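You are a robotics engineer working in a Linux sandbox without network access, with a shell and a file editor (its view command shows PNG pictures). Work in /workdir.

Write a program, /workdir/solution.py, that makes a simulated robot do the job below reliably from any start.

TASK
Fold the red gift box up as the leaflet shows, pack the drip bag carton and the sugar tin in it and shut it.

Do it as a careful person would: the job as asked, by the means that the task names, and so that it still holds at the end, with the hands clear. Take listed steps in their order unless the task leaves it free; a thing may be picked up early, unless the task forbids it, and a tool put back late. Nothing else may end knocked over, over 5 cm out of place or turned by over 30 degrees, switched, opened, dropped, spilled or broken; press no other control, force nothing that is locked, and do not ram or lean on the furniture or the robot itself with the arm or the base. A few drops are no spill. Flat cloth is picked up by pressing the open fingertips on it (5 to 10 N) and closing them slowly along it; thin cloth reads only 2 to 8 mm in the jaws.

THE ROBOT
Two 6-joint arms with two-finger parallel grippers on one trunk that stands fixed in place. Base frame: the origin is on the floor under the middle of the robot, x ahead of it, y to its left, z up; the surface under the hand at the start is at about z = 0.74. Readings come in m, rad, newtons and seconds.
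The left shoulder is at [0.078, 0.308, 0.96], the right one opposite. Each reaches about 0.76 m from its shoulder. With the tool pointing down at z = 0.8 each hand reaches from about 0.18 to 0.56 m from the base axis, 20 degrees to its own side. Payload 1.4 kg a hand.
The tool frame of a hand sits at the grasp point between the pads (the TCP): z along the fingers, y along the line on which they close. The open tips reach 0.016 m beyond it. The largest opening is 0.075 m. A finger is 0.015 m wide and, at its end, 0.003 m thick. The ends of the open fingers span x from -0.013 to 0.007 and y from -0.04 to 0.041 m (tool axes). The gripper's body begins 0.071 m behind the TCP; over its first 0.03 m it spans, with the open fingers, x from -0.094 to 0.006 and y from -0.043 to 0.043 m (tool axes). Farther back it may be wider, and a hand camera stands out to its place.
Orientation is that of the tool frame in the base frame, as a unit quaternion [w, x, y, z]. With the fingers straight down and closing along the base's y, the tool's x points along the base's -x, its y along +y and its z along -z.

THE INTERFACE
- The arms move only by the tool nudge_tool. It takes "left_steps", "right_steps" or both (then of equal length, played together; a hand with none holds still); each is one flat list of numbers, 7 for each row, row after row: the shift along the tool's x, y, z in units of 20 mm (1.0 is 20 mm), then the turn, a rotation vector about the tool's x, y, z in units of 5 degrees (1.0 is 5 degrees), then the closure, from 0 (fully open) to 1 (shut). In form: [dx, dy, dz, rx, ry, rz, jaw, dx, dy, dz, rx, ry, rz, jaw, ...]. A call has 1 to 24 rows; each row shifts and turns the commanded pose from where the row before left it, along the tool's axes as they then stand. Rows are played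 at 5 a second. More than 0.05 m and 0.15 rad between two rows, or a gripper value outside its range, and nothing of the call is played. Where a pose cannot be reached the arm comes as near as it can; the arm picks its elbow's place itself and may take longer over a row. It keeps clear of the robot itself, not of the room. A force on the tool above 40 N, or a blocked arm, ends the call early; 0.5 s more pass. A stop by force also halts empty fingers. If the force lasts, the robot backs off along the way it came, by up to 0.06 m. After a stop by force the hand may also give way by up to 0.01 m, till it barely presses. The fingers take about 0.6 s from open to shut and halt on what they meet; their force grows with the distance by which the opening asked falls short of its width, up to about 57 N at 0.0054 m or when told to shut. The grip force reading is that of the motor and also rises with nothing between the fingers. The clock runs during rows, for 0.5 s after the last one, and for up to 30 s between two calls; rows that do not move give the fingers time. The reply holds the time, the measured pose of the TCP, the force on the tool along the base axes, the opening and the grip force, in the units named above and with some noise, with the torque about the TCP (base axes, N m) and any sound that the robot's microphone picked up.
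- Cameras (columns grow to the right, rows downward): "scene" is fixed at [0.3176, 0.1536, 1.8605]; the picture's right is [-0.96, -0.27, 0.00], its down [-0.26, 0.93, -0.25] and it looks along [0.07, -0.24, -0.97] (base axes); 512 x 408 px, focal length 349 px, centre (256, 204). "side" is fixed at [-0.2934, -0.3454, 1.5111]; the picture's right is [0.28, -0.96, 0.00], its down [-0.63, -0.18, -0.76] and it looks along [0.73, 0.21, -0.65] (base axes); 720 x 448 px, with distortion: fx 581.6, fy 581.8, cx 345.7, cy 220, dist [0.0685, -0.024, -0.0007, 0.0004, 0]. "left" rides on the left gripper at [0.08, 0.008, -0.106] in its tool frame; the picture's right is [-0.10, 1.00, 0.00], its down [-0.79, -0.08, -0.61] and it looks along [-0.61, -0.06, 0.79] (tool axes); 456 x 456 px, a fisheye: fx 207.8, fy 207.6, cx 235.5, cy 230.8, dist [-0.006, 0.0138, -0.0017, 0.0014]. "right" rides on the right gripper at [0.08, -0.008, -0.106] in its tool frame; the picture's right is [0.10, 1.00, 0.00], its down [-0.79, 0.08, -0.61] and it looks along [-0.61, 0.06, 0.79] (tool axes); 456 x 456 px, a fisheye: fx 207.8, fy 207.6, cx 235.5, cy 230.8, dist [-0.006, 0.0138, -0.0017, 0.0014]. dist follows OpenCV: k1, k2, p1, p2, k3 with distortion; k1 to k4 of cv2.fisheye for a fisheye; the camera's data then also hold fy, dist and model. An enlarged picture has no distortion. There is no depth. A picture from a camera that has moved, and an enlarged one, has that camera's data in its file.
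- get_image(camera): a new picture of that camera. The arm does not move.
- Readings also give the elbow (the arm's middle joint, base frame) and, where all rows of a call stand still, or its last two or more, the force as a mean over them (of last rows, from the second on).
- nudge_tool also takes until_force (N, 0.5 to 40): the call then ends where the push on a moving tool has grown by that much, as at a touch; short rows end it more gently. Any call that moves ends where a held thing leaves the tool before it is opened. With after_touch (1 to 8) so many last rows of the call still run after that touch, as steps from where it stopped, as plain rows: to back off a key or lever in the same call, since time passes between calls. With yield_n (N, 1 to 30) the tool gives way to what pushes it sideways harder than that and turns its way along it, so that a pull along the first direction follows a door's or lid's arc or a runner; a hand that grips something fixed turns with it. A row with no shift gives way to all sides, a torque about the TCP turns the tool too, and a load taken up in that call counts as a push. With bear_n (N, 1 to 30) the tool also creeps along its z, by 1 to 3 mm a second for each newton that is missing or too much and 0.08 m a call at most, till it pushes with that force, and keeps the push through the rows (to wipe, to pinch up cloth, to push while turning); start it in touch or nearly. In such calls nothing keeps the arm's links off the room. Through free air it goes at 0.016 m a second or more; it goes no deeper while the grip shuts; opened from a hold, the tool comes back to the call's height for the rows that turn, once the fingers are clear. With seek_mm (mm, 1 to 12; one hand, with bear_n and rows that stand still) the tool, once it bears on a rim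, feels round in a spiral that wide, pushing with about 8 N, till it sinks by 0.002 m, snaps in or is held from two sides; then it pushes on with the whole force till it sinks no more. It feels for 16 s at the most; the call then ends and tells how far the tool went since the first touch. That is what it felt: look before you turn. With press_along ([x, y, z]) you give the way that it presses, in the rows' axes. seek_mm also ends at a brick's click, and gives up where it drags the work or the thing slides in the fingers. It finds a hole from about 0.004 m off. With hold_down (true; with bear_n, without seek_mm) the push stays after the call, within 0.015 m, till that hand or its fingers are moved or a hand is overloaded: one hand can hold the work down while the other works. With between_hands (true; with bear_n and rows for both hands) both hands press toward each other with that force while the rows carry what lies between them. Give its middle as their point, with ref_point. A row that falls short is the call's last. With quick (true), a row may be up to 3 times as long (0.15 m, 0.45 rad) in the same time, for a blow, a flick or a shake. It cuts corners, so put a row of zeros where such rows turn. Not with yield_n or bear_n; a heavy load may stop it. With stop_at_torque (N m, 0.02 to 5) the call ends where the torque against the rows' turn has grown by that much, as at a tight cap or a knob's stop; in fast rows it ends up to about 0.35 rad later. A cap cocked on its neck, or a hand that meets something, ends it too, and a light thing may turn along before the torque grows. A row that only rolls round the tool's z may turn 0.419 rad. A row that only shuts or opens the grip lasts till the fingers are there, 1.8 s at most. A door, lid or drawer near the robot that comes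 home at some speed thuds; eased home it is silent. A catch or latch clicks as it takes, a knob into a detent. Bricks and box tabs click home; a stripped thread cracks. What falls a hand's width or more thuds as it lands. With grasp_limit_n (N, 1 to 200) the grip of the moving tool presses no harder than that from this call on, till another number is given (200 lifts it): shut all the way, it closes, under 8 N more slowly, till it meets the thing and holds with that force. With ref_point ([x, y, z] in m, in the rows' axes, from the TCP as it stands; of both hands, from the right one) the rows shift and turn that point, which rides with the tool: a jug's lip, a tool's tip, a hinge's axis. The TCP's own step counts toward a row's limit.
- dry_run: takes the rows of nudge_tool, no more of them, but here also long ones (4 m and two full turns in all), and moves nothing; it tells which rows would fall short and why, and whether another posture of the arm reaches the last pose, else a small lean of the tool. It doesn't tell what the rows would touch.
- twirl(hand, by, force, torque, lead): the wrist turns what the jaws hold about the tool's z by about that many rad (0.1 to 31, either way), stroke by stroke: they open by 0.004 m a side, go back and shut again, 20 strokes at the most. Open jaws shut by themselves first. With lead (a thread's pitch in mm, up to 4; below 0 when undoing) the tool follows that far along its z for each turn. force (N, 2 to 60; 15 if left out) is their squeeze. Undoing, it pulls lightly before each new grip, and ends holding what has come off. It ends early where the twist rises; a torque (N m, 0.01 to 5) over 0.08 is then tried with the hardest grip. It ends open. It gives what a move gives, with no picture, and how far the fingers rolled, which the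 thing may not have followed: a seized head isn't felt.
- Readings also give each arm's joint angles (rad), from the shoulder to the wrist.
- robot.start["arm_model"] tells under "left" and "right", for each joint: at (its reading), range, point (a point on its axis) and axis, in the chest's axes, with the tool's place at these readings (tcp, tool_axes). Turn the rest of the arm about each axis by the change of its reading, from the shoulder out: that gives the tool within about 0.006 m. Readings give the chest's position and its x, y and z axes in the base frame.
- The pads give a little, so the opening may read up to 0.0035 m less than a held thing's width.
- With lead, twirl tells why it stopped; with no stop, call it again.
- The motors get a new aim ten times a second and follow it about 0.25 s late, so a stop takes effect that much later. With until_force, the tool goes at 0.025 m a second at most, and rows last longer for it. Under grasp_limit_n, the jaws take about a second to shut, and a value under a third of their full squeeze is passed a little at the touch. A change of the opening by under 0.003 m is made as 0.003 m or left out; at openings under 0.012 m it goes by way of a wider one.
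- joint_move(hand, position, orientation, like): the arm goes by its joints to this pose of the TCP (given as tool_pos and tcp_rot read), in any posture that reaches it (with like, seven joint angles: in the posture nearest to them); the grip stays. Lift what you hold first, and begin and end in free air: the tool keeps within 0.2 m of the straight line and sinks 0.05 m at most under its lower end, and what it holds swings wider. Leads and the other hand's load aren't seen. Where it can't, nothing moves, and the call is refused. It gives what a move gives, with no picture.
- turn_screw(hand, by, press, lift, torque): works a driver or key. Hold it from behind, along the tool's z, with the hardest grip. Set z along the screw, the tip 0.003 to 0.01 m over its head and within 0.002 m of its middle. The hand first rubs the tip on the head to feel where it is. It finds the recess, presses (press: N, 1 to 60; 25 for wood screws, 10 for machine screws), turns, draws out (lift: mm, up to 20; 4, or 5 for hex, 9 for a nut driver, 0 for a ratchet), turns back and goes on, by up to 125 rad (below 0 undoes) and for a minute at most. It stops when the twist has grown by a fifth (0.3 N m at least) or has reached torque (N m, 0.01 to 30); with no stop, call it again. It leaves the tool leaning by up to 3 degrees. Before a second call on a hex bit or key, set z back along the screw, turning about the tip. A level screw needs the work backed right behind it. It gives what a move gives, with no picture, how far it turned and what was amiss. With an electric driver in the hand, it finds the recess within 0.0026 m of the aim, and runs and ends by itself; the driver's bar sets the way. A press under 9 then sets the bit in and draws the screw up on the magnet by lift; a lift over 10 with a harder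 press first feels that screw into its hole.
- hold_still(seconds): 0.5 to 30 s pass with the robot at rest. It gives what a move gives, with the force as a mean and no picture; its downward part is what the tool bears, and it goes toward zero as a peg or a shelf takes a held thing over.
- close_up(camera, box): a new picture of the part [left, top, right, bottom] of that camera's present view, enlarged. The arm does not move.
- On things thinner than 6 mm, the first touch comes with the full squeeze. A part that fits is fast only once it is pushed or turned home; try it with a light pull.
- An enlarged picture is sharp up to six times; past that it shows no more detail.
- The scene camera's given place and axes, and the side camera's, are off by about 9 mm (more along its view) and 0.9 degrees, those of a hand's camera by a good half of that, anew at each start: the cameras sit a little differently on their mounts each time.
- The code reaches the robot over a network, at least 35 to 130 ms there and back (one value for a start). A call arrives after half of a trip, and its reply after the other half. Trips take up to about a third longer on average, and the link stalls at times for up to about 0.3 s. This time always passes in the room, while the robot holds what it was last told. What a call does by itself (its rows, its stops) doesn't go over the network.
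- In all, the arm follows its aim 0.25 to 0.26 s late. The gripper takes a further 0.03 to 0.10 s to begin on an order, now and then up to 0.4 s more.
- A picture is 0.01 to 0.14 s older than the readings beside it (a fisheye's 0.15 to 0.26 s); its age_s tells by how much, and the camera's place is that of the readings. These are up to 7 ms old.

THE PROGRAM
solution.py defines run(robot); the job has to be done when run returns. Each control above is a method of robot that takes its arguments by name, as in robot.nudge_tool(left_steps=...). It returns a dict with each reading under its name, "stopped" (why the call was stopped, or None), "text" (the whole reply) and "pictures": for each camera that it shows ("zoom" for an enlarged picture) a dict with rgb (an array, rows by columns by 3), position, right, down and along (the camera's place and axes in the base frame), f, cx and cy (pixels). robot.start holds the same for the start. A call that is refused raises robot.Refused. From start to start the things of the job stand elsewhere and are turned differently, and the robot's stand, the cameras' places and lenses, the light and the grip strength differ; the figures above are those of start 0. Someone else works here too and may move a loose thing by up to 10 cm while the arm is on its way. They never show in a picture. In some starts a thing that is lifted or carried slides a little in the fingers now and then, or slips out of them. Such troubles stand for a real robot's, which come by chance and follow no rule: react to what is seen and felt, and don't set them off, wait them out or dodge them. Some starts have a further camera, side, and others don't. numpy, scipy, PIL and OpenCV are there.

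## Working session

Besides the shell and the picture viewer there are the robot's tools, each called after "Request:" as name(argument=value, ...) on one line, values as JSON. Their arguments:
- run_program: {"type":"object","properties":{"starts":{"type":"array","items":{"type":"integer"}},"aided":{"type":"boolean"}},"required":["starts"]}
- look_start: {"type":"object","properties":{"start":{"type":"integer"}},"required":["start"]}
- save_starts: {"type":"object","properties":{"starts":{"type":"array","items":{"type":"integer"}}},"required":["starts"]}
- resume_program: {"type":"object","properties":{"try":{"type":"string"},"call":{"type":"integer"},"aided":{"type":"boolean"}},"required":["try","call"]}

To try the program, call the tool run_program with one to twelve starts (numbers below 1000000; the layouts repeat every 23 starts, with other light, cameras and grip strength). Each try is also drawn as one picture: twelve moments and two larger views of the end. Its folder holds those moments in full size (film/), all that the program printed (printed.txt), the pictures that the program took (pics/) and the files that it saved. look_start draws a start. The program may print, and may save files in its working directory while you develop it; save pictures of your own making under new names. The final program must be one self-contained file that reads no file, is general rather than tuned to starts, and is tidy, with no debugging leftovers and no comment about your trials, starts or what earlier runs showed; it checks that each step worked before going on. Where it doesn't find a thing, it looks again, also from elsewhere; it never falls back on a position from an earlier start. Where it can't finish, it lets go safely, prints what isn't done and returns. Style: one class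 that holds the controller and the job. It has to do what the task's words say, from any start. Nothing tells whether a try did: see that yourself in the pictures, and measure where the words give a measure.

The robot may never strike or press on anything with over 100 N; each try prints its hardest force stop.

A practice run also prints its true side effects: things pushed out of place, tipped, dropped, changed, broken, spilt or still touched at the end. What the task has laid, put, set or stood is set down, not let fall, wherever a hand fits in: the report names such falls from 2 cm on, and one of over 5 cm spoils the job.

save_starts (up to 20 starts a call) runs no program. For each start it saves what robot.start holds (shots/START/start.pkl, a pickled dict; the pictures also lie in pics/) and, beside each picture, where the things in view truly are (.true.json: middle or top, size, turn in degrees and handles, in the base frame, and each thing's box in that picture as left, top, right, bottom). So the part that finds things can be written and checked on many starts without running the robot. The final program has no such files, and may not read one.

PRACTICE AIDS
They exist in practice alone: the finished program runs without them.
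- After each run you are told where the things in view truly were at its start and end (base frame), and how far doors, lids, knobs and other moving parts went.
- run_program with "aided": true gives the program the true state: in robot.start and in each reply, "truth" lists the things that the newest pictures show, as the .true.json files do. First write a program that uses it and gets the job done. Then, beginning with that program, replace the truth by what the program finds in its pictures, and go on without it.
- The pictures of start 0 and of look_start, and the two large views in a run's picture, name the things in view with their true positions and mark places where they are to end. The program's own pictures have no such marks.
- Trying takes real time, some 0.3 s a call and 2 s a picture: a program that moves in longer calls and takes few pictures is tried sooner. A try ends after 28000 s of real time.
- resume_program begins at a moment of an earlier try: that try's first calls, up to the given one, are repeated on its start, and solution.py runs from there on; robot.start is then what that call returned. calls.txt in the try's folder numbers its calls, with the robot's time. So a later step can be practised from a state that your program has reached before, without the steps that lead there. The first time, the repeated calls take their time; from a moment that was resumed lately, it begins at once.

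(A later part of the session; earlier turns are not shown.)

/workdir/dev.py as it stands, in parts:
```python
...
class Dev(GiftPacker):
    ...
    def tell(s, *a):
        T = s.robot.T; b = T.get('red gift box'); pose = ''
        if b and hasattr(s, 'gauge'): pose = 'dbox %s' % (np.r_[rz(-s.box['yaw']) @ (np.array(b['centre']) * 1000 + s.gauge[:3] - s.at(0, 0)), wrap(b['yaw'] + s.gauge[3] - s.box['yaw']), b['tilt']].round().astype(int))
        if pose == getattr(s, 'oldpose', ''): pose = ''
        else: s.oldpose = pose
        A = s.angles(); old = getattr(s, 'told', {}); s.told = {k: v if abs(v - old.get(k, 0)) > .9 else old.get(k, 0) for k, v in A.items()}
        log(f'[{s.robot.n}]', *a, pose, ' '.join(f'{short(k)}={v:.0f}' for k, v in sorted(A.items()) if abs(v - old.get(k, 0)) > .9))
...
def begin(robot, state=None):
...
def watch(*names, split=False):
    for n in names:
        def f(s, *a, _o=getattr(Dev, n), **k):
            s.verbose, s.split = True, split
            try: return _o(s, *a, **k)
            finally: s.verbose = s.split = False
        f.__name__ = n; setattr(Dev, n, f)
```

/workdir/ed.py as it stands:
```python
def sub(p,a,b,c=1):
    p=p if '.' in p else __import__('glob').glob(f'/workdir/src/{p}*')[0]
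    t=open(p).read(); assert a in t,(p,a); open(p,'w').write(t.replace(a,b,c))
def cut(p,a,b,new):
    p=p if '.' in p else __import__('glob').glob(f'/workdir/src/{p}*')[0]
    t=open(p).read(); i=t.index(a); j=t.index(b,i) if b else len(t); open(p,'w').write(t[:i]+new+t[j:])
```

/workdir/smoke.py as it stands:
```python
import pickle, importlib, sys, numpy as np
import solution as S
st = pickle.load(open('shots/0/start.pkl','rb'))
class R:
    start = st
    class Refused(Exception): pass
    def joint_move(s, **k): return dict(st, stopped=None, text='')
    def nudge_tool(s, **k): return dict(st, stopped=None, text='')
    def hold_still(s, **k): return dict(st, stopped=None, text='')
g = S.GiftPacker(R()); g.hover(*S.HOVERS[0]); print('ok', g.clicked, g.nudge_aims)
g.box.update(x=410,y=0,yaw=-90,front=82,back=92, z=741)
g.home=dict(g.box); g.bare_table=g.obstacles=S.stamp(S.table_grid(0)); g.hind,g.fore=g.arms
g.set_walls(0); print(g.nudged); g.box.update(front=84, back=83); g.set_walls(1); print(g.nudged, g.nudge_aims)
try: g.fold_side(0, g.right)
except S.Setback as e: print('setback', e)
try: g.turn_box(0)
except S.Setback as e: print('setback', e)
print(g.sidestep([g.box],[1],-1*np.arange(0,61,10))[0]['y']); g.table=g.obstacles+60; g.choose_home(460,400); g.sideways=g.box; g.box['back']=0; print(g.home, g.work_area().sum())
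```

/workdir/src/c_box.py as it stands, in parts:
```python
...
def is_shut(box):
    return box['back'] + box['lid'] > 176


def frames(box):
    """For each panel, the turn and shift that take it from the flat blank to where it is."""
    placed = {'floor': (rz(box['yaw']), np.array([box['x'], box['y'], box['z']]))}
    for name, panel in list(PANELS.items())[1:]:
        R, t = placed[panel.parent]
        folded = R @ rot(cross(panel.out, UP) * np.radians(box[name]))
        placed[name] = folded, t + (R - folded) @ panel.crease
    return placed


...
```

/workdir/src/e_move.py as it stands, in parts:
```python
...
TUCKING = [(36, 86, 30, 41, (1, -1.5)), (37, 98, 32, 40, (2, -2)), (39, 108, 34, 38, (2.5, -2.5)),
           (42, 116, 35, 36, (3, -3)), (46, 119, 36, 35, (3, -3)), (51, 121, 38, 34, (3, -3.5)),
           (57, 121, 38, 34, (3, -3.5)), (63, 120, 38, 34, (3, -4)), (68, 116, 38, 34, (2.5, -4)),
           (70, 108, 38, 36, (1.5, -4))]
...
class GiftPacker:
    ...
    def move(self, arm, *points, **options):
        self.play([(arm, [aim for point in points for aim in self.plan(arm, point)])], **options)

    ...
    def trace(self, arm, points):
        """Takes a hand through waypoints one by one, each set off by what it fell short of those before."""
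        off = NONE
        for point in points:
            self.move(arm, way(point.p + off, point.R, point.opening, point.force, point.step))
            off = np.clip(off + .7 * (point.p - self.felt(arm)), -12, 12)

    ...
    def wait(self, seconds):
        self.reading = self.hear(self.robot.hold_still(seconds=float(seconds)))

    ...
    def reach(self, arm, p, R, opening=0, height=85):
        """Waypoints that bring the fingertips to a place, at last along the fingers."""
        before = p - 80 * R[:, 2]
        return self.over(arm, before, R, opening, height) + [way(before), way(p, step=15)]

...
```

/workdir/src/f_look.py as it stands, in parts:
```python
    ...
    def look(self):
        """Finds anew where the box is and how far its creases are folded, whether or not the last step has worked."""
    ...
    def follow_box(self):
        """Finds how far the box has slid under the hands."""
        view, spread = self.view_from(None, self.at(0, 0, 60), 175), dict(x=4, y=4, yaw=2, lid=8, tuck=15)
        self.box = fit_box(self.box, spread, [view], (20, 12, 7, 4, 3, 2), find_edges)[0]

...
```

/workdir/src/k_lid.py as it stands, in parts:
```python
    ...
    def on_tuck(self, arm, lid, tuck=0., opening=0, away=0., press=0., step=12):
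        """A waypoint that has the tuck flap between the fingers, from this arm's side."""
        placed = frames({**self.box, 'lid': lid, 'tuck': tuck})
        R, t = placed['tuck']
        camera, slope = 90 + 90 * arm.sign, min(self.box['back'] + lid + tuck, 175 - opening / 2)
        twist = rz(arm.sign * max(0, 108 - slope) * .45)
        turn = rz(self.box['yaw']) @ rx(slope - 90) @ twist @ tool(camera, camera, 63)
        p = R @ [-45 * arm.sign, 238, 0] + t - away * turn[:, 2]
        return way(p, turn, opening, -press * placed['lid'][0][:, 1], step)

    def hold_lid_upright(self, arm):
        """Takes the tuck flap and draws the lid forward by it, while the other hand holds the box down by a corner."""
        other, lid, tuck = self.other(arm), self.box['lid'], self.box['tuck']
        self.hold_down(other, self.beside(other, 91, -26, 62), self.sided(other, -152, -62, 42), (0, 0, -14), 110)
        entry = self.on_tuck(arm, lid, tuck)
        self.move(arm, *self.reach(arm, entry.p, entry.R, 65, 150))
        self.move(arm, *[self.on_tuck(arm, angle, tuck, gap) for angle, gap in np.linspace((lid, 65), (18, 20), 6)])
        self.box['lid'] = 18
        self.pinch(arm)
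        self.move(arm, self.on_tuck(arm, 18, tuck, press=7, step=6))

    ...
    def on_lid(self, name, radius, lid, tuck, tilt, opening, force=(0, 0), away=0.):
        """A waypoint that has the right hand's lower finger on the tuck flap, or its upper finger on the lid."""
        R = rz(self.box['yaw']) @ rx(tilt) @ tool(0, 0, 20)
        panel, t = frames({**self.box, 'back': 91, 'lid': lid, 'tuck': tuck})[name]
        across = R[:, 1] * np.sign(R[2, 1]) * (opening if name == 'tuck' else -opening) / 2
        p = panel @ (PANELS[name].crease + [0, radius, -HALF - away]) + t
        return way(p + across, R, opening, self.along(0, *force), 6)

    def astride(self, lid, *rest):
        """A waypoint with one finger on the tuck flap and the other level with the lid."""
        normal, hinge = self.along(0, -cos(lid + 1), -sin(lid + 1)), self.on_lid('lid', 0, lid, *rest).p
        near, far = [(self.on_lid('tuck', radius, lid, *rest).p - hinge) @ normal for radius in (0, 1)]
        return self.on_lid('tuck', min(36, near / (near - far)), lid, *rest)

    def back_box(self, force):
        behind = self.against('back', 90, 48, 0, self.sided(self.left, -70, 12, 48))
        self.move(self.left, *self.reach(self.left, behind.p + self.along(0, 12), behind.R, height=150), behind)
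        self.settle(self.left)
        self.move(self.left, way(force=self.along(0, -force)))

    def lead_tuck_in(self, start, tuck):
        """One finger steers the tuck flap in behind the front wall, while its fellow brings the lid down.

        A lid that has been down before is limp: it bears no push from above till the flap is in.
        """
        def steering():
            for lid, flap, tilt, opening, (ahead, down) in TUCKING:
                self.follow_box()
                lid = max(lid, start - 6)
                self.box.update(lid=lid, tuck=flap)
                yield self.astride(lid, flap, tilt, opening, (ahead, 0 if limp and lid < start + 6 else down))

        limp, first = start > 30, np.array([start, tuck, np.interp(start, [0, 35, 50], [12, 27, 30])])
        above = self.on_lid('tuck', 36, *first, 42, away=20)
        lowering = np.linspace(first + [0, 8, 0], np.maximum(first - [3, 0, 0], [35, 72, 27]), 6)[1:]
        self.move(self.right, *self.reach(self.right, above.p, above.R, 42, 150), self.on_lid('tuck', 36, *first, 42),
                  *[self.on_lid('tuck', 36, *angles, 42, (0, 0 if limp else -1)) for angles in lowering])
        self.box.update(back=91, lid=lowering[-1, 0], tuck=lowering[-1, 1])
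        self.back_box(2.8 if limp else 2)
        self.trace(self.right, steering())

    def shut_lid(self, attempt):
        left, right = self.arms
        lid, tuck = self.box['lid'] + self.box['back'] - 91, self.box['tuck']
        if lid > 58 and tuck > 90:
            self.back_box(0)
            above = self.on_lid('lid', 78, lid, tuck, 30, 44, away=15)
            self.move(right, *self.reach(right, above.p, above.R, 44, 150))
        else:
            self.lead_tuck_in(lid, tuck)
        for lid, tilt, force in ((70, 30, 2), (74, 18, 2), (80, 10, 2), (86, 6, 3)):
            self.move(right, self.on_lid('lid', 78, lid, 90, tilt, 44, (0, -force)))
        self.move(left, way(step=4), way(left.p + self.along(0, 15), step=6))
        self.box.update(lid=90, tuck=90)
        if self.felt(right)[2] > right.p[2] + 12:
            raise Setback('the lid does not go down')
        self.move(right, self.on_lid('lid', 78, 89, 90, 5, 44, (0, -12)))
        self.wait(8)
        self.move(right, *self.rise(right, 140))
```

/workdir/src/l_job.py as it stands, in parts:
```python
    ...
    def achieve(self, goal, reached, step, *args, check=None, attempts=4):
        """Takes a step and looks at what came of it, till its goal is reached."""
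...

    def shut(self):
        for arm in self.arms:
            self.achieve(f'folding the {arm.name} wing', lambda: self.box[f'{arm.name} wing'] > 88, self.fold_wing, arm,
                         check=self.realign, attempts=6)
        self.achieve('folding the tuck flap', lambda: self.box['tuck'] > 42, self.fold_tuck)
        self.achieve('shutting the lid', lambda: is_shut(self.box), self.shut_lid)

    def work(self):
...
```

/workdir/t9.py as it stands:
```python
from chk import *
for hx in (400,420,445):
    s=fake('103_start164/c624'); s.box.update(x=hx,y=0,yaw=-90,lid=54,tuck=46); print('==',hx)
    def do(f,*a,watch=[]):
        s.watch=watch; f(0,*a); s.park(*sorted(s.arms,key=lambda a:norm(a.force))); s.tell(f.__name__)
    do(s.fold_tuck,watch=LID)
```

```bash
cd /workdir && python - <<'E'
from ed import *
sub('k_',"175 - opening / 2)","170 - .55 * opening)")
cut('k_',"    def lead_tuck_in(self, start, tuck):","        for lid, tilt, force in ((70",'''    def lead_tuck_in(self, start, tuck):
        """One finger steers the tuck flap in behind the front wall, while its fellow brings the lid down."""
        def steering():
            for lid, flap, *hand in TUCKING:
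                self.follow_box()
                self.box.update(lid=lid, tuck=flap)
                yield self.astride(lid, flap, *hand)

        first = np.array([start, tuck, np.interp(start, [0, 35], [12, 27])])
        above = self.on_lid('tuck', 36, *first, 42, away=20)
        lowering = np.linspace(first + [0, 8, 0], [35, max(tuck, 72), 27], 6)[1:]
        self.move(self.right, *self.reach(self.right, above.p, above.R, 42, 150), self.on_lid('tuck', 36, *first, 42),
                  *[self.on_lid('tuck', 36, *angles, 42, (0, -1)) for angles in lowering])
        self.box.update(back=91, lid=35, tuck=lowering[-1, 1])
        self.back_box(2)
        self.trace(self.right, steering())

    def shut_lid(self, attempt):
        left, right = self.arms
        lid, tuck = self.box['lid'] + self.box['back'] - 91, self.box['tuck']
        if is_tucked(self.box):
            self.back_box(0)
            above = self.on_lid('lid', 78, lid, tuck, 30, 44, away=15)
            self.move(right, *self.reach(right, above.p, above.R, 44, 150))
        else:
            self.lead_tuck_in(lid, tuck)
''')
sub('c_',"def frames(box):",'''def is_tucked(box):
    return is_shut(box) or box['back'] + box['lid'] > 149 and box['tuck'] > 90


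def frames(box):''')
sub('l_',"    def shut(self):",'''    def ready_lid(self):
        self.achieve('raising the lid and folding the tuck flap',
                     lambda: is_tucked(self.box) or self.box['lid'] < 30 and self.box['tuck'] > 42, self.fold_tuck)

    def shut(self):''')
sub('l_',"""        self.achieve('folding the tuck flap', lambda: self.box['tuck'] > 42, self.fold_tuck)
        self.achieve('shutting the lid', lambda: is_shut(self.box), self.shut_lid)
""","""        self.ready_lid()
        self.achieve('shutting the lid', lambda: is_shut(self.box), self.shut_lid,
                     check=lambda: (self.look(), self.ready_lid()))
""")
sub('e_',"(51, 121, 38, 34, (3, -3.5)),\n           (57, 121, 38, 34, (3, -3.5)), (63, 120,","(51, 119, 38, 34, (3, -3.5)),\n           (57, 119, 38, 34, (3, -3.5)), (63, 119,")
sub('e_',"(46, 119, 36,","(46, 118, 36,")
E
cat > main8.tmp <<'E'
watch('shut_lid','fold_tuck')
def main(robot):
    s=begin(robot,'103_start164/c624'); T=list(TUCKING)
    def step(attempt):
        TUCKING[:]=[(l,t if attempt else min(t,85),a,o if attempt else 42,f) for l,t,a,o,f in T]; s.shut_lid(attempt)
    step.__name__='shut_lid'
    s.achieve('shutting the lid', lambda: is_shut(s.box), step, attempts=2, check=lambda:(s.look(),s.ready_lid())); s.wait(30); s.tell('end')
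E
python t9.py; ./mk - < main8.tmp
```

```text
== 400
fold_tuck | r hits right wing -10 f0+1[91, -26, 66]; l plate 8 j4[-45, -51, 117]; l IK -13 [-116, -87, 150] q[0.1, 0.5, 3.0, -1.6, 0.4, -1.7]; l hits tuck -22 f0-1[-45, -33, 141]; l hits lid -6 f1-1[-45, 79, 158]; l hits left wing -1 f1-1[-45, 79, 158]
== 420
fold_tuck | r hits right wing -10 f0+1[91, -26, 66]; l IK -10 [-116, -87, 123] q[0.3, 0.5, 3.0, -1.6, 0.7, -1.7]; l plate 2 j4[-45, -51, 117]; l hits tuck -22 f0-1[-45, -33, 141]; l hits lid -6 f1-1[-45, 79, 158]; l hits left wing -1 f1-1[-45, 79, 158]
== 445
fold_tuck | r hits right wing -10 f0+1[91, -26, 66]; l IK -7 [-104, -81, 122] q[0.3, 0.6, 2.9, -1.6, 0.7, -1.6]; l plate 6 j4[-81, -69, 120]; l hits tuck -22 f0-1[-45, -33, 141]; l hits lid -6 f1-1[-45, 79, 158]; l hits left wing -1 f1-1[-45, 79, 158]
```

```bash
cd /workdir && python - <<'E'
from ed import *
sub('k_',"entry = self.on_tuck(arm, lid, tuck)\n        self.move(arm, *self.reach(arm, entry.p, entry.R, 65, 150))","entry = self.on_tuck(arm, lid, tuck, 65)\n        self.move(arm, *self.reach(arm, entry.p, entry.R, entry.opening, 150))")
E
python t9.py; ./mk - < main8.tmp
```

```text
== 400
fold_tuck | r hits right wing -10 f0+1[91, -26, 66]; l hits tuck -22 f0-1[-45, -33, 141]; l hits lid -6 f1-1[-45, 79, 158]; l hits left wing -1 f1-1[-45, 79, 158]
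== 420
fold_tuck | r hits right wing -10 f0+1[91, -26, 66]; l hits tuck -22 f0-1[-45, -33, 141]; l hits lid -6 f1-1[-45, 79, 158]; l hits left wing -1 f1-1[-45, 79, 158]
== 445
fold_tuck | r hits right wing -10 f0+1[91, -26, 66]; l hits tuck -22 f0-1[-45, -33, 141]; l hits lid -6 f1-1[-45, 79, 158]; l hits left wing -1 f1-1[-45, 79, 158]
```

Request:
resume_program(try="103_start164", call=624, aided=true)

```text
start 164: the program ran to its end; ended at 1883 s after 111 calls; force stops 0; side effects: none; picture: runs/108_start164/film.png
truly, at the start (base frame, m): red gift box middle [0.42, 0.067, 0.749], turned -150.0 degrees; drip bag carton middle [0.504, 0.302, 0.757], turned -64.0 degrees; red gift box inside top [0.422, 0.063, 0.751], turned -150.0 degrees; sugar tin middle [0.289, -0.351, 0.757], turned 56.0 degrees; red gift box right back ear middle [0.362, -0.061, 0.749], turned to 0.0 degrees (shut 90.0, open 0.0); red gift box right lid wing middle [0.412, -0.129, 0.749], turned to 0.0 degrees (shut 90.0, open 0.0); red gift box right wall top middle [0.284, -0.01, 0.749], turned to 0.0 degrees (shut 90.0, open 0.0); red gift box right inner wall middle [0.256, -0.026, 0.749], turned to 0.0 degrees (shut 90.0, open 0.0); red gift box right outer wall middle [0.313, 0.006, 0.749], turned to -0.0 degrees (shut 90.0, open 0.0); red gift box back wall middle [0.461, -0.006, 0.749], turned to -0.0 degrees (shut 90.0, open 0.0); red gift box lid middle [0.502, -0.077, 0.749], turned to -0.0 degrees (shut 90.0, open 0.0); red gift box right front ear middle [0.281, 0.082, 0.749], turned to -0.0 degrees (shut 90.0, open 0.0); red gift box tuck flap middle [0.54, -0.145, 0.749], turned to -0.0 degrees (shut 90.0, open 0.0); red gift box front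 wall middle [0.379, 0.139, 0.749], turned to 0.0 degrees (shut 90.0, open 0.0); red gift box left lid wing middle [0.592, -0.026, 0.749], turned to 0.0 degrees (shut 90.0, open 0.0); red gift box left back ear middle [0.559, 0.052, 0.749], turned to 0.0 degrees (shut 90.0, open 0.0)
truly, at the end (base frame, m): red gift box middle [0.418, 0.001, 0.749], turned -88.0 degrees; drip bag carton middle [0.415, 0.005, 0.76], turned -90.0 degrees; red gift box inside top [0.422, 0.001, 0.751], turned -88.0 degrees; sugar tin middle [0.417, -0.001, 0.778], turned -88.0 degrees; red gift box right wall top middle [0.42, -0.089, 0.808], turned to 93.6 degrees (shut 90.0, open 0.0); red gift box left wall top middle [0.415, 0.091, 0.808], turned to 92.6 degrees (shut 90.0, open 0.0); red gift box right outer wall middle [0.421, -0.093, 0.779], turned to 89.5 degrees (shut 90.0, open 0.0); red gift box right inner wall middle [0.42, -0.086, 0.779], turned to 85.7 degrees (shut 90.0, open 0.0); red gift box right lid wing middle [0.421, -0.081, 0.784], turned to 91.0 degrees (shut 90.0, open 0.0); red gift box left outer wall middle [0.415, 0.094, 0.779], turned to 89.5 degrees (shut 90.0, open 0.0); red gift box left inner wall middle [0.415, 0.087, 0.779], turned to 86.7 degrees (shut 90.0, open 0.0); red gift box left lid wing middle [0.416, 0.082, 0.784], turned to 92.6 degrees (shut 90.0, open 0.0); leaflet middle [0.755, -0.335, 0.88], turned -97.0 degrees; red gift box lid middle [0.418, 0.001, 0.806], turned to 91.3 degrees (shut 90.0, open 0.0)
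truly, parts that move: red gift box right back ear turns from 90 (shut) to 0 (open) degrees: 0 at the start, 0 to 89.5 on the way, 89.5 at the end; red gift box right lid wing turns from 90 (shut) to 0 (open) degrees: 0 at the start, 0 to 91.1 on the way, 91 at the end; red gift box right wall top turns from 90 (shut) to 0 (open) degrees: 0 at the start, 0 to 93.6 on the way, 93.6 at the end; red gift box right inner wall turns from 90 (shut) to 0 (open) degrees: 0 at the start, 0 to 85.7 on the way, 85.7 at the end; red gift box right outer wall turns from 90 (shut) to 0 (open) degrees: -0 at the start, -0 to 89.6 on the way, 89.5 at the end; red gift box back wall turns from 90 (shut) to 0 (open) degrees: -0 at the start, -0 to 91.3 on the way, 91.2 at the end; red gift box lid turns from 90 (shut) to 0 (open) degrees: -0 at the start, -9.8 to 91.3 on the way, 91.3 at the end; red gift box right front ear turns from 90 (shut) to 0 (open) degrees: -0 at the start, -0 to -0 on the way, -0 at the end
```

```bash
cd /workdir && ./LL 108 164 | sed -n '18,200p'
```

```text
dwell 
r [28 -54 140] e[4 -1 -1] F[0 0 0] o44 dbox [0 3 0 0 0] lid=54 tuck=47
dbox [0 1 0 0 0] 
>> fold_tuck 
r [91 -26 62] e[-1 1 -1] F[1 -1 -14] o0 
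l [-45 -55 114] e[-1 0 -2] F[0 0 0] o66 
l [-45 -6 164] e[-3 1 -4] F[1 1 -1] o20 back=89 lid=29
l [-45 -6 164] e[-4 1 -5] F[2 2 -1] o2 lid=27 tuck=42
pinch 2.2 
l [-45 -6 164] e[-4 0 -6] F[2 4 -8] o2 back=88 lid=30 tuck=41
l [-45 71 159] e[-3 -2 6] F[4 2 -8] o2 dbox [0 2 0 0 0] back=86 lid=-10 tuck=95
dwell 
l [-45 54 169] e[-3 -2 0] F[4 3 -4] o2 back=88 lid=-3 tuck=73
l [-161 -15 208] e[-4 0 -1] F[3 3 -2] o30 lid=5 tuck=53
dbox [-1 1 0 0 0] back=89
>> shut_lid 1
r [0 -25 144] e[3 -2 -3] F[1 -1 0] o42 back=90 lid=44 tuck=60
r [0 -23 135] e[3 -3 -1] F[0 1 -2] o42 dbox [0 3 0 0 0] lid=46 tuck=72
r [-2 -19 128] e[6 -3 -6] F[1 1 0] o40 dbox [0 8 0 1 0] lid=49 tuck=86
r [-5 -16 124] e[9 -6 -9] F[0 2 -1] o40 dbox [0 7 0 1 0] lid=51 tuck=95
r [-7 -13 121] e[11 -9 -14] F[0 2 0] o37 dbox [0 4 0 1 0] lid=48 tuck=110
r [-10 -12 118] e[12 -6 -13] F[0 2 0] o34 dbox [0 2 0 0 0] lid=47 tuck=120
r [-11 -16 111] e[12 -3 -11] F[0 1 0] o34 lid=50 tuck=123
r [-12 -22 102] e[14 1 -8] F[0 0 -1] o34 lid=54
r [-12 -27 92] e[14 5 -5] F[0 0 -2] o35 lid=59
r [-12 -34 83] e[12 4 -5] F[0 -1 -2] o35 lid=67 tuck=118
r [-12 -37 80] e[12 2 -6] F[0 -2 -1] o35 dbox [-1 0 0 0 0] lid=71 tuck=114
r [0 -39 75] e[3 -1 -4] F[2 -2 1] o44 dbox [-1 -1 0 0 0] lid=73 tuck=103
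r [0 -43 74] e[4 3 0] F[0 -1 -1] o44 
r [0 -46 69] e[4 4 -2] F[0 -1 -1] o44 lid=81 tuck=98
r [0 -47 62] e[4 4 -1] F[0 -1 -2] o44 front=89 lid=88 tuck=92
r [0 -47 59] e[3 3 -2] F[0 0 -10] o44 lid=91 tuck=88
dwell 
r [28 -54 140] e[3 1 -1] F[0 0 0] o44 
 LOOK lid=87/91
dwell dbox [0 0 0 0 0] 
end 
```

```bash
cd /workdir; ./mk && python smoke.py; python unused.py; awk 'length>120' solution.py; ./mk - < main7.tmp
```

```text
ok False {('back', 1): 85, ('back', -1): 89, ('front', 1): 85, ('front', -1): 89}
{'back': np.int64(-1), 'front': np.int64(1)}
{'back': np.int64(1), 'front': np.int64(1)} {('back', 1): 85, ('back', -1): np.float64(91.5), ('front', 1): np.float64(87.5), ('front', -1): 89}
setback the tabs are not home
setback the fingers did not shut on one panel
-162.2736553567264
{'x': np.float64(400.0), 'y': 0, 'z': 741, 'yaw': -90} 19655.0
unused ['__init__']
undefined set()
no attr set()
```

Request:
run_program(starts=[192,193,194,195,196,197,198,200,201,204,205,206], aided=true)

```text
start 192: the program ran to its end; ended at 1601 s after 637 calls; force stops 0; side effects: none; picture: runs/109_start192/film.png
truly, at the start (base frame, m): red gift box middle [0.482, -0.076, 0.745], turned 70.0 degrees; drip bag carton middle [0.408, 0.232, 0.753], turned -128.0 degrees; red gift box inside top [0.478, -0.075, 0.747], turned 70.0 degrees; sugar tin middle [0.644, -0.37, 0.753], turned 164.0 degrees; red gift box tuck flap middle [0.253, 0.007, 0.745], turned to -0.0 degrees (shut 90.0, open 0.0); red gift box right lid wing middle [0.361, 0.078, 0.745], turned to 0.0 degrees (shut 90.0, open 0.0); red gift box lid middle [0.326, -0.02, 0.745], turned to -0.0 degrees (shut 90.0, open 0.0); red gift box right back ear middle [0.443, 0.059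, 0.745], turned to 0.0 degrees (shut 90.0, open 0.0); red gift box back wall middle [0.403, -0.048, 0.745], turned to -0.0 degrees (shut 90.0, open 0.0); red gift box left lid wing middle [0.291, -0.117, 0.745], turned to 0.0 degrees (shut 90.0, open 0.0); red gift box left back ear middle [0.366, -0.155, 0.745], turned to 0.0 degrees (shut 90.0, open 0.0); red gift box right outer wall middle [0.524, 0.039, 0.745], turned to -0.0 degrees (shut 90.0, open 0.0); red gift box right wall top middle [0.535, 0.07, 0.745], turned to 0.0 degrees (shut 90.0, open 0.0); red gift box right inner wall middle [0.546, 0.101, 0.745], turned to 0.0 degrees (shut 90.0, open 0.0); red gift box left inner wall middle [0.418, -0.253, 0.745], turned to 0.0 degrees (shut 90.0, open 0.0); red gift box left outer wall middle [0.44, -0.192, 0.745], turned to -0.0 degrees (shut 90.0, open 0.0)
truly, at the end (base frame, m): red gift box middle [0.415, 0.004, 0.745], turned -90.0 degrees; drip bag carton middle [0.411, 0.008, 0.756], turned 90.0 degrees; red gift box inside top [0.419, 0.004, 0.747], turned -90.0 degrees; sugar tin middle [0.416, 0.002, 0.774], turned -91.0 degrees; red gift box left wall top middle [0.416, 0.094, 0.804], turned to 93.5 degrees (shut 90.0, open 0.0); red gift box right wall top middle [0.415, -0.087, 0.804], turned to 93.6 degrees (shut 90.0, open 0.0); red gift box left front ear middle [0.385, 0.094, 0.774], turned to 89.5 degrees (shut 90.0, open 0.0); red gift box left outer wall middle [0.416, 0.097, 0.775], turned to 89.5 degrees (shut 90.0, open 0.0); red gift box right front ear middle [0.385, -0.086, 0.774], turned to 89.5 degrees (shut 90.0, open 0.0); red gift box right outer wall middle [0.415, -0.09, 0.775], turned to 89.5 degrees (shut 90.0, open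 0.0); red gift box left inner wall middle [0.416, 0.09, 0.775], turned to 85.8 degrees (shut 90.0, open 0.0); red gift box left lid wing middle [0.416, 0.085, 0.781], turned to 91.8 degrees (shut 90.0, open 0.0); red gift box right inner wall middle [0.415, -0.083, 0.775], turned to 85.7 degrees (shut 90.0, open 0.0); red gift box right lid wing middle [0.416, -0.078, 0.781], turned to 91.8 degrees (shut 90.0, open 0.0); red gift box left back ear middle [0.445, 0.094, 0.773], turned to 89.5 degrees (shut 90.0, open 0.0); red gift box right back ear middle [0.445, -0.087, 0.773], turned to 89.5 degrees (shut 90.0, open 0.0)
truly, parts that move: red gift box tuck flap turns from 90 (shut) to 0 (open) degrees: -0 at the start, -4.7 to 122.9 on the way, 88.3 at the end; red gift box right lid wing turns from 90 (shut) to 0 (open) degrees: 0 at the start, 0 to 156.7 on the way, 91.8 at the end; red gift box lid turns from 90 (shut) to 0 (open) degrees: -0 at the start, -66.6 to 91.3 on the way, 91.3 at the end; red gift box right back ear turns from 90 (shut) to 0 (open) degrees: 0 at the start, -76.1 to 152 on the way, 89.5 at the end; red gift box back wall turns from 90 (shut) to 0 (open) degrees: -0 at the start, -0.1 to 160.3 on the way, 91.2 at the end; red gift box left lid wing turns from 90 (shut) to 0 (open) degrees: 0 at the start, 0 to 156.9 on the way, 91.8 at the end; red gift box left back ear turns from 90 (shut) to 0 (open) degrees: 0 at the start, -76.1 to 151.7 on the way, 89.5 at the end; red gift box right outer wall turns from 90 (shut) to 0 (open) degrees: -0 at the start, -0.1 to 90.4 on the way, 89.5 at the end
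The box is folded, packed and shut.

start 193: the program ran to its end; ended at 1537 s after 606 calls; force stops 0; side effects: none; picture: runs/109_start193/film.png
truly, at the start (base frame, m): red gift box middle [0.378, 0.034, 0.745], turned -80.0 degrees; drip bag carton middle [0.294, 0.412, 0.752], turned 19.0 degrees; red gift box inside top [0.382, 0.035, 0.746], turned -80.0 degrees; sugar tin middle [0.476, -0.268, 0.752], turned 172.0 degrees; red gift box left wall top middle [0.35, 0.188, 0.745], turned to 0.0 degrees (shut 90.0, open 0.0); red gift box left inner wall middle [0.344, 0.219, 0.745], turned to 0.0 degrees (shut 90.0, open 0.0); red gift box left outer wall middle [0.356, 0.155, 0.745], turned to -0.0 degrees (shut 90.0, open 0.0); red gift box left back ear middle [0.438, 0.161, 0.745], turned to 0.0 degrees (shut 90.0, open 0.0); red gift box left front ear middle [0.276, 0.131, 0.745], turned to -0.0 degrees (shut 90.0, open 0.0); red gift box right front ear middle [0.317, -0.092, 0.745], turned to -0.0 degrees (shut 90.0, open 0.0); red gift box left lid wing middle [0.522, 0.166, 0.745], turned to 0.0 degrees (shut 90.0, open 0.0); red gift box back wall middle [0.46, 0.049, 0.745], turned to -0.0 degrees (shut 90.0, open 0.0); red gift box front wall middle [0.296, 0.019, 0.745], turned to 0.0 degrees (shut 90.0, open 0.0); red gift box right outer wall middle [0.4, -0.087, 0.745], turned to -0.0 degrees (shut 90.0, open 0.0); red gift box right wall top middle [0.406, -0.119, 0.745], turned to 0.0 degrees (shut 90.0, open 0.0); red gift box right inner wall middle [0.411, -0.151, 0.745], turned to 0.0 degrees (shut 90.0, open 0.0)
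truly, at the end (base frame, m): red gift box middle [0.41, 0.006, 0.745], turned -89.0 degrees; drip bag carton middle [0.408, 0.002, 0.755], turned -90.0 degrees; red gift box inside top [0.414, 0.006, 0.746], turned -89.0 degrees; sugar tin middle [0.409, 0.008, 0.773], turned -90.0 degrees; red gift box left wall top middle [0.408, 0.096, 0.804], turned to 93.6 degrees (shut 90.0, open 0.0); red gift box right wall top middle [0.411, -0.084, 0.804], turned to 93.4 degrees (shut 90.0, open 0.0); red gift box left outer wall middle [0.408, 0.1, 0.774], turned to 89.5 degrees (shut 90.0, open 0.0); red gift box left front ear middle [0.378, 0.096, 0.773], turned to 89.5 degrees (shut 90.0, open 0.0); red gift box left inner wall middle [0.408, 0.093, 0.774], turned to 85.6 degrees (shut 90.0, open 0.0); red gift box right front ear middle [0.38, -0.084, 0.773], turned to 89.5 degrees (shut 90.0, open 0.0); red gift box right outer wall middle [0.411, -0.087, 0.774], turned to 89.5 degrees (shut 90.0, open 0.0); red gift box left lid wing middle [0.409, 0.087, 0.78], turned to 94.6 degrees (shut 90.0, open 0.0); red gift box left back ear middle [0.438, 0.097, 0.772], turned to 89.5 degrees (shut 90.0, open 0.0); red gift box right inner wall middle [0.411, -0.08, 0.774], turned to 85.9 degrees (shut 90.0, open 0.0); red gift box right lid wing middle [0.412, -0.075, 0.78], turned to 92.9 degrees (shut 90.0, open 0.0); red gift box right back ear middle [0.441, -0.083, 0.772], turned to 89.5 degrees (shut 90.0, open 0.0)
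truly, parts that move: red gift box left wall top turns from 90 (shut) to 0 (open) degrees: 0 at the start, 0 to 98.4 on the way, 93.6 at the end; red gift box left inner wall turns from 90 (shut) to 0 (open) degrees: 0 at the start, 0 to 106.4 on the way, 85.6 at the end; red gift box left outer wall turns from 90 (shut) to 0 (open) degrees: -0 at the start, -0.1 to 90.4 on the way, 89.5 at the end; red gift box left back ear turns from 90 (shut) to 0 (open) degrees: 0 at the start, -73.3 to 153.3 on the way, 89.5 at the end; red gift box left front ear turns from 90 (shut) to 0 (open) degrees: -0 at the start, -26.3 to 156.1 on the way, 89.5 at the end; red gift box right front ear turns from 90 (shut) to 0 (open) degrees: -0 at the start, -26.3 to 157.5 on the way, 89.5 at the end; red gift box left lid wing turns from 90 (shut) to 0 (open) degrees: 0 at the start, -0.9 to 161.6 on the way, 94.6 at the end; red gift box back wall turns from 90 (shut) to 0 (open) degrees: -0 at the start, -0.2 to 159.5 on the way, 91.2 at the end
The box is folded, packed and shut.

start 194: the program ran to its end; ended at 1799 s after 719 calls; force stops 0; side effects: none; picture: runs/109_start194/film.png
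truly, at the start (base frame, m): red gift box middle [0.391, 0.075, 0.746], turned -155.0 degrees; drip bag carton middle [0.296, 0.278, 0.753], turned -76.0 degrees; red gift box inside top [0.393, 0.071, 0.747], turned -155.0 degrees; sugar tin middle [0.333, -0.326, 0.753], turned 20.0 degrees; red gift box front wall middle [0.357, 0.15, 0.746], turned to 0.0 degrees (shut 90.0, open 0.0); red gift box right front ear middle [0.254, 0.102, 0.746], turned to -0.0 degrees (shut 90.0, open 0.0); red gift box right outer wall middle [0.279, 0.024, 0.746], turned to -0.0 degrees (shut 90.0, open 0.0); red gift box right wall top middle [0.249, 0.01, 0.746], turned to 0.0 degrees (shut 90.0, open 0.0); red gift box left front ear middle [0.46, 0.197, 0.746], turned to -0.0 degrees (shut 90.0, open 0.0); red gift box right inner wall middle [0.22, -0.003, 0.746], turned to 0.0 degrees (shut 90.0, open 0.0); red gift box right back ear middle [0.322, -0.047, 0.746], turned to 0.0 degrees (shut 90.0, open 0.0); red gift box back wall middle [0.426, -0.001, 0.746], turned to -0.0 degrees (shut 90.0, open 0.0); red gift box left outer wall middle [0.503, 0.126, 0.746], turned to -0.0 degrees (shut 90.0, open 0.0); red gift box right lid wing middle [0.366, -0.119, 0.746], turned to 0.0 degrees (shut 90.0, open 0.0); red gift box left wall top middle [0.533, 0.139, 0.746], turned to 0.0 degrees (shut 90.0, open 0.0); red gift box left back ear middle [0.529, 0.047, 0.746], turned to 0.0 degrees (shut 90.0, open 0.0)
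truly, at the end (base frame, m): red gift box middle [0.417, -0.002, 0.746], turned -91.0 degrees; drip bag carton middle [0.412, -0.004, 0.756], turned -90.0 degrees; red gift box inside top [0.421, -0.002, 0.747], turned -91.0 degrees; sugar tin middle [0.417, -0.002, 0.774], turned 90.0 degrees; red gift box right wall top middle [0.415, -0.092, 0.805], turned to 93.5 degrees (shut 90.0, open 0.0); red gift box left wall top middle [0.418, 0.088, 0.805], turned to 93.4 degrees (shut 90.0, open 0.0); red gift box right front ear middle [0.384, -0.091, 0.774], turned to 89.5 degrees (shut 90.0, open 0.0); red gift box right outer wall middle [0.415, -0.095, 0.776], turned to 89.5 degrees (shut 90.0, open 0.0); red gift box left front ear middle [0.388, 0.089, 0.774], turned to 89.5 degrees (shut 90.0, open 0.0); red gift box right inner wall middle [0.415, -0.088, 0.776], turned to 85.8 degrees (shut 90.0, open 0.0); red gift box left outer wall middle [0.419, 0.092, 0.776], turned to 89.5 degrees (shut 90.0, open 0.0); red gift box right lid wing middle [0.416, -0.083, 0.781], turned to 91.7 degrees (shut 90.0, open 0.0); red gift box right back ear middle [0.445, -0.093, 0.774], turned to 89.5 degrees (shut 90.0, open 0.0); red gift box left inner wall middle [0.418, 0.084, 0.776], turned to 85.9 degrees (shut 90.0, open 0.0); red gift box left lid wing middle [0.419, 0.079, 0.781], turned to 91.9 degrees (shut 90.0, open 0.0); red gift box left back ear middle [0.448, 0.088, 0.774], turned to 89.5 degrees (shut 90.0, open 0.0)
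truly, parts that move: red gift box front wall turns from 90 (shut) to 0 (open) degrees: 0 at the start, 0 to 146.7 on the way, 89.2 at the end; red gift box right front ear turns from 90 (shut) to 0 (open) degrees: -0 at the start, -27.9 to 158.7 on the way, 89.5 at the end; red gift box right outer wall turns from 90 (shut) to 0 (open) degrees: -0 at the start, -0.1 to 90.4 on the way, 89.5 at the end; red gift box right wall top turns from 90 (shut) to 0 (open) degrees: 0 at the start, 0 to 98.4 on the way, 93.5 at the end; red gift box left front ear turns from 90 (shut) to 0 (open) degrees: -0 at the start, -27.9 to 154.8 on the way, 89.5 at the end; red gift box right inner wall turns from 90 (shut) to 0 (open) degrees: 0 at the start, 0 to 106.5 on the way, 85.8 at the end; red gift box right back ear turns from 90 (shut) to 0 (open) degrees: 0 at the start, -76.1 to 152.2 on the way, 89.5 at the end; red gift box back wall turns from 90 (shut) to 0 (open) degrees: -0 at the start, -0.2 to 160.3 on the way, 91.2 at the end
putting the sugar tin aside: the sugar tin has moved
putting the sugar tin aside: the sugar tin is not in the fingers
folding the left side: the tabs are not home
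The box is folded, packed and shut.

start 195: the program ran to its end; ended at 1609 s after 647 calls; force stops 0; side effects: none; picture: runs/109_start195/film.png
truly, at the start (base frame, m): red gift box middle [0.494, 0.01, 0.733], turned 45.0 degrees; drip bag carton middle [0.363, 0.36, 0.74], turned 77.0 degrees; red gift box inside top [0.491, 0.013, 0.734], turned 45.0 degrees; sugar tin middle [0.417, -0.281, 0.74], turned -50.0 degrees; red gift box tuck flap middle [0.323, 0.183, 0.733], turned to -0.0 degrees (shut 90.0, open 0.0); red gift box lid middle [0.378, 0.128, 0.733], turned to -0.0 degrees (shut 90.0, open 0.0); red gift box left lid wing middle [0.304, 0.055, 0.733], turned to 0.0 degrees (shut 90.0, open 0.0); red gift box right lid wing middle [0.451, 0.201, 0.733], turned to 0.0 degrees (shut 90.0, open 0.0); red gift box back wall middle [0.435, 0.07, 0.733], turned to -0.0 degrees (shut 90.0, open 0.0); red gift box left back ear middle [0.356, -0.011, 0.733], turned to 0.0 degrees (shut 90.0, open 0.0); red gift box right back ear middle [0.517, 0.149, 0.733], turned to 0.0 degrees (shut 90.0, open 0.0); red gift box left outer wall middle [0.407, -0.076, 0.733], turned to -0.0 degrees (shut 90.0, open 0.0); red gift box left wall top middle [0.383, -0.099, 0.733], turned to 0.0 degrees (shut 90.0, open 0.0); red gift box right outer wall middle [0.582, 0.097, 0.733], turned to -0.0 degrees (shut 90.0, open 0.0); red gift box left inner wall middle [0.36, -0.122, 0.733], turned to 0.0 degrees (shut 90.0, open 0.0); red gift box right wall top middle [0.605, 0.12, 0.733], turned to 0.0 degrees (shut 90.0, open 0.0)
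truly, at the end (base frame, m): red gift box middle [0.409, -0.001, 0.733], turned -89.0 degrees; drip bag carton middle [0.407, -0.002, 0.743], turned -89.0 degrees; red gift box inside top [0.413, -0.001, 0.734], turned -89.0 degrees; sugar tin middle [0.407, 0.001, 0.761], turned 90.0 degrees; red gift box left wall top middle [0.407, 0.089, 0.792], turned to 93.6 degrees (shut 90.0, open 0.0); red gift box right wall top middle [0.41, -0.091, 0.792], turned to 93.6 degrees (shut 90.0, open 0.0); red gift box left outer wall middle [0.407, 0.092, 0.763], turned to 89.5 degrees (shut 90.0, open 0.0); red gift box left front ear middle [0.376, 0.088, 0.761], turned to 89.5 degrees (shut 90.0, open 0.0); red gift box right front ear middle [0.379, -0.092, 0.761], turned to 89.5 degrees (shut 90.0, open 0.0); red gift box right outer wall middle [0.41, -0.095, 0.763], turned to 89.5 degrees (shut 90.0, open 0.0); red gift box left inner wall middle [0.407, 0.085, 0.762], turned to 85.6 degrees (shut 90.0, open 0.0); red gift box left lid wing middle [0.408, 0.08, 0.768], turned to 92.6 degrees (shut 90.0, open 0.0); red gift box left back ear middle [0.437, 0.089, 0.761], turned to 89.5 degrees (shut 90.0, open 0.0); red gift box right inner wall middle [0.41, -0.088, 0.762], turned to 85.7 degrees (shut 90.0, open 0.0); red gift box right lid wing middle [0.411, -0.081, 0.768], turned to 95.0 degrees (shut 90.0, open 0.0); red gift box right back ear middle [0.44, -0.091, 0.761], turned to 89.5 degrees (shut 90.0, open 0.0)
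truly, parts that move: red gift box tuck flap turns from 90 (shut) to 0 (open) degrees: -0 at the start, -4.7 to 121.5 on the way, 88.2 at the end; red gift box lid turns from 90 (shut) to 0 (open) degrees: -0 at the start, -56.7 to 91.4 on the way, 91.4 at the end; red gift box left lid wing turns from 90 (shut) to 0 (open) degrees: 0 at the start, 0 to 158.5 on the way, 92.6 at the end; red gift box right lid wing turns from 90 (shut) to 0 (open) degrees: 0 at the start, 0 to 162.6 on the way, 95 at the end; red gift box back wall turns from 90 (shut) to 0 (open) degrees: -0 at the start, -0.2 to 153.4 on the way, 91.2 at the end; red gift box left back ear turns from 90 (shut) to 0 (open) degrees: 0 at the start, -53.8 to 156.4 on the way, 89.5 at the end; red gift box right back ear turns from 90 (shut) to 0 (open) degrees: 0 at the start, -53.8 to 151.3 on the way, 89.5 at the end; red gift box left outer wall turns from 90 (shut) to 0 (open) degrees: -0 at the start, -0.4 to 90.4 on the way, 89.5 at the end
The box is folded, packed and shut.

start 196: the program ran to its end; ended at 1624 s after 637 calls; force stops 0; side effects: none; picture: runs/109_start196/film.png
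truly, at the start (base frame, m): red gift box middle [0.455, -0.039, 0.749], turned -60.0 degrees; drip bag carton middle [0.406, 0.241, 0.757], turned 102.0 degrees; red gift box inside top [0.459, -0.037, 0.751], turned -60.0 degrees; sugar tin middle [0.349, -0.364, 0.757], turned 79.0 degrees; red gift box left inner wall middle [0.36, 0.123, 0.749], turned to 0.0 degrees (shut 90.0, open 0.0); red gift box left wall top middle [0.376, 0.095, 0.749], turned to 0.0 degrees (shut 90.0, open 0.0); red gift box left outer wall middle [0.393, 0.067, 0.749], turned to -0.0 degrees (shut 90.0, open 0.0); red gift box left front ear middle [0.327, 0.017, 0.749], turned to -0.0 degrees (shut 90.0, open 0.0); red gift box left back ear middle [0.469, 0.1, 0.749], turned to 0.0 degrees (shut 90.0, open 0.0); red gift box front wall middle [0.384, -0.081, 0.749], turned to 0.0 degrees (shut 90.0, open 0.0); red gift box right front ear middle [0.442, -0.179, 0.749], turned to -0.0 degrees (shut 90.0, open 0.0); red gift box back wall middle [0.528, 0.003, 0.749], turned to -0.0 degrees (shut 90.0, open 0.0); red gift box left lid wing middle [0.546, 0.134, 0.749], turned to 0.0 degrees (shut 90.0, open 0.0); red gift box right outer wall middle [0.518, -0.145, 0.749], turned to -0.0 degrees (shut 90.0, open 0.0); red gift box right wall top middle [0.534, -0.174, 0.749], turned to 0.0 degrees (shut 90.0, open 0.0); red gift box lid middle [0.598, 0.045, 0.749], turned to -0.0 degrees (shut 90.0, open 0.0)
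truly, at the end (base frame, m): red gift box middle [0.412, -0.008, 0.749], turned -83.0 degrees; drip bag carton middle [0.409, -0.007, 0.76], turned 97.0 degrees; red gift box inside top [0.416, -0.008, 0.751], turned -83.0 degrees; sugar tin middle [0.409, -0.002, 0.778], turned 96.0 degrees; red gift box right wall top middle [0.423, -0.098, 0.808], turned to 93.5 degrees (shut 90.0, open 0.0); red gift box right front ear middle [0.392, -0.102, 0.778], turned to 89.5 degrees (shut 90.0, open 0.0); red gift box right outer wall middle [0.423, -0.101, 0.779], turned to 89.5 degrees (shut 90.0, open 0.0); red gift box left wall top middle [0.4, 0.081, 0.808], turned to 93.6 degrees (shut 90.0, open 0.0); red gift box right inner wall middle [0.422, -0.094, 0.779], turned to 85.8 degrees (shut 90.0, open 0.0); red gift box right lid wing middle [0.422, -0.087, 0.784], turned to 98.3 degrees (shut 90.0, open 0.0); red gift box right back ear middle [0.452, -0.094, 0.777], turned to 89.5 degrees (shut 90.0, open 0.0); red gift box left outer wall middle [0.4, 0.084, 0.779], turned to 89.5 degrees (shut 90.0, open 0.0); red gift box left front ear middle [0.37, 0.077, 0.778], turned to 89.5 degrees (shut 90.0, open 0.0); red gift box left inner wall middle [0.401, 0.077, 0.779], turned to 85.7 degrees (shut 90.0, open 0.0); red gift box left back ear middle [0.43, 0.085, 0.777], turned to 89.5 degrees (shut 90.0, open 0.0); red gift box left lid wing middle [0.402, 0.072, 0.784], turned to 93.1 degrees (shut 90.0, open 0.0)
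truly, parts that move: red gift box left inner wall turns from 90 (shut) to 0 (open) degrees: 0 at the start, 0 to 106.1 on the way, 85.7 at the end; red gift box left wall top turns from 90 (shut) to 0 (open) degrees: 0 at the start, 0 to 98.3 on the way, 93.6 at the end; red gift box left outer wall turns from 90 (shut) to 0 (open) degrees: -0 at the start, -0.1 to 90.4 on the way, 89.5 at the end; red gift box left front ear turns from 90 (shut) to 0 (open) degrees: -0 at the start, -29.4 to 154.4 on the way, 89.5 at the end; red gift box left back ear turns from 90 (shut) to 0 (open) degrees: 0 at the start, -75.5 to 154.5 on the way, 89.5 at the end; red gift box front wall turns from 90 (shut) to 0 (open) degrees: 0 at the start, 0 to 147.3 on the way, 89.3 at the end; red gift box right front ear turns from 90 (shut) to 0 (open) degrees: -0 at the start, -29.4 to 160.7 on the way, 89.5 at the end; red gift box back wall turns from 90 (shut) to 0 (open) degrees: -0 at the start, -0.2 to 160.1 on the way, 91.1 at the end
The box is folded, packed and shut.

start 197: the program ran to its end; ended at 1690 s after 668 calls; force stops 0; side effects: none; picture: runs/109_start197/film.png
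truly, at the start (base frame, m): red gift box middle [0.446, -0.037, 0.744], turned -130.0 degrees; drip bag carton middle [0.416, 0.281, 0.752], turned 88.0 degrees; red gift box inside top [0.449, -0.04, 0.746], turned -130.0 degrees; sugar tin middle [0.42, -0.396, 0.752], turned 155.0 degrees; red gift box right inner wall middle [0.324, -0.181, 0.744], turned to 0.0 degrees (shut 90.0, open 0.0); red gift box right wall top middle [0.345, -0.156, 0.744], turned to 0.0 degrees (shut 90.0, open 0.0); red gift box right back ear middle [0.435, -0.177, 0.744], turned to 0.0 degrees (shut 90.0, open 0.0); red gift box right outer wall middle [0.366, -0.131, 0.744], turned to -0.0 degrees (shut 90.0, open 0.0); red gift box front wall middle [0.382, 0.017, 0.744], turned to 0.0 degrees (shut 90.0, open 0.0); red gift box right lid wing middle [0.505, -0.223, 0.744], turned to 0.0 degrees (shut 90.0, open 0.0); red gift box left front ear middle [0.457, 0.103, 0.744], turned to -0.0 degrees (shut 90.0, open 0.0); red gift box right front ear middle [0.31, -0.071, 0.744], turned to -0.0 degrees (shut 90.0, open 0.0); red gift box back wall middle [0.509, -0.091, 0.744], turned to -0.0 degrees (shut 90.0, open 0.0); red gift box left outer wall middle [0.525, 0.057, 0.744], turned to -0.0 degrees (shut 90.0, open 0.0); red gift box lid middle [0.572, -0.144, 0.744], turned to -0.0 degrees (shut 90.0, open 0.0); red gift box left wall top middle [0.546, 0.082, 0.744], turned to 0.0 degrees (shut 90.0, open 0.0)
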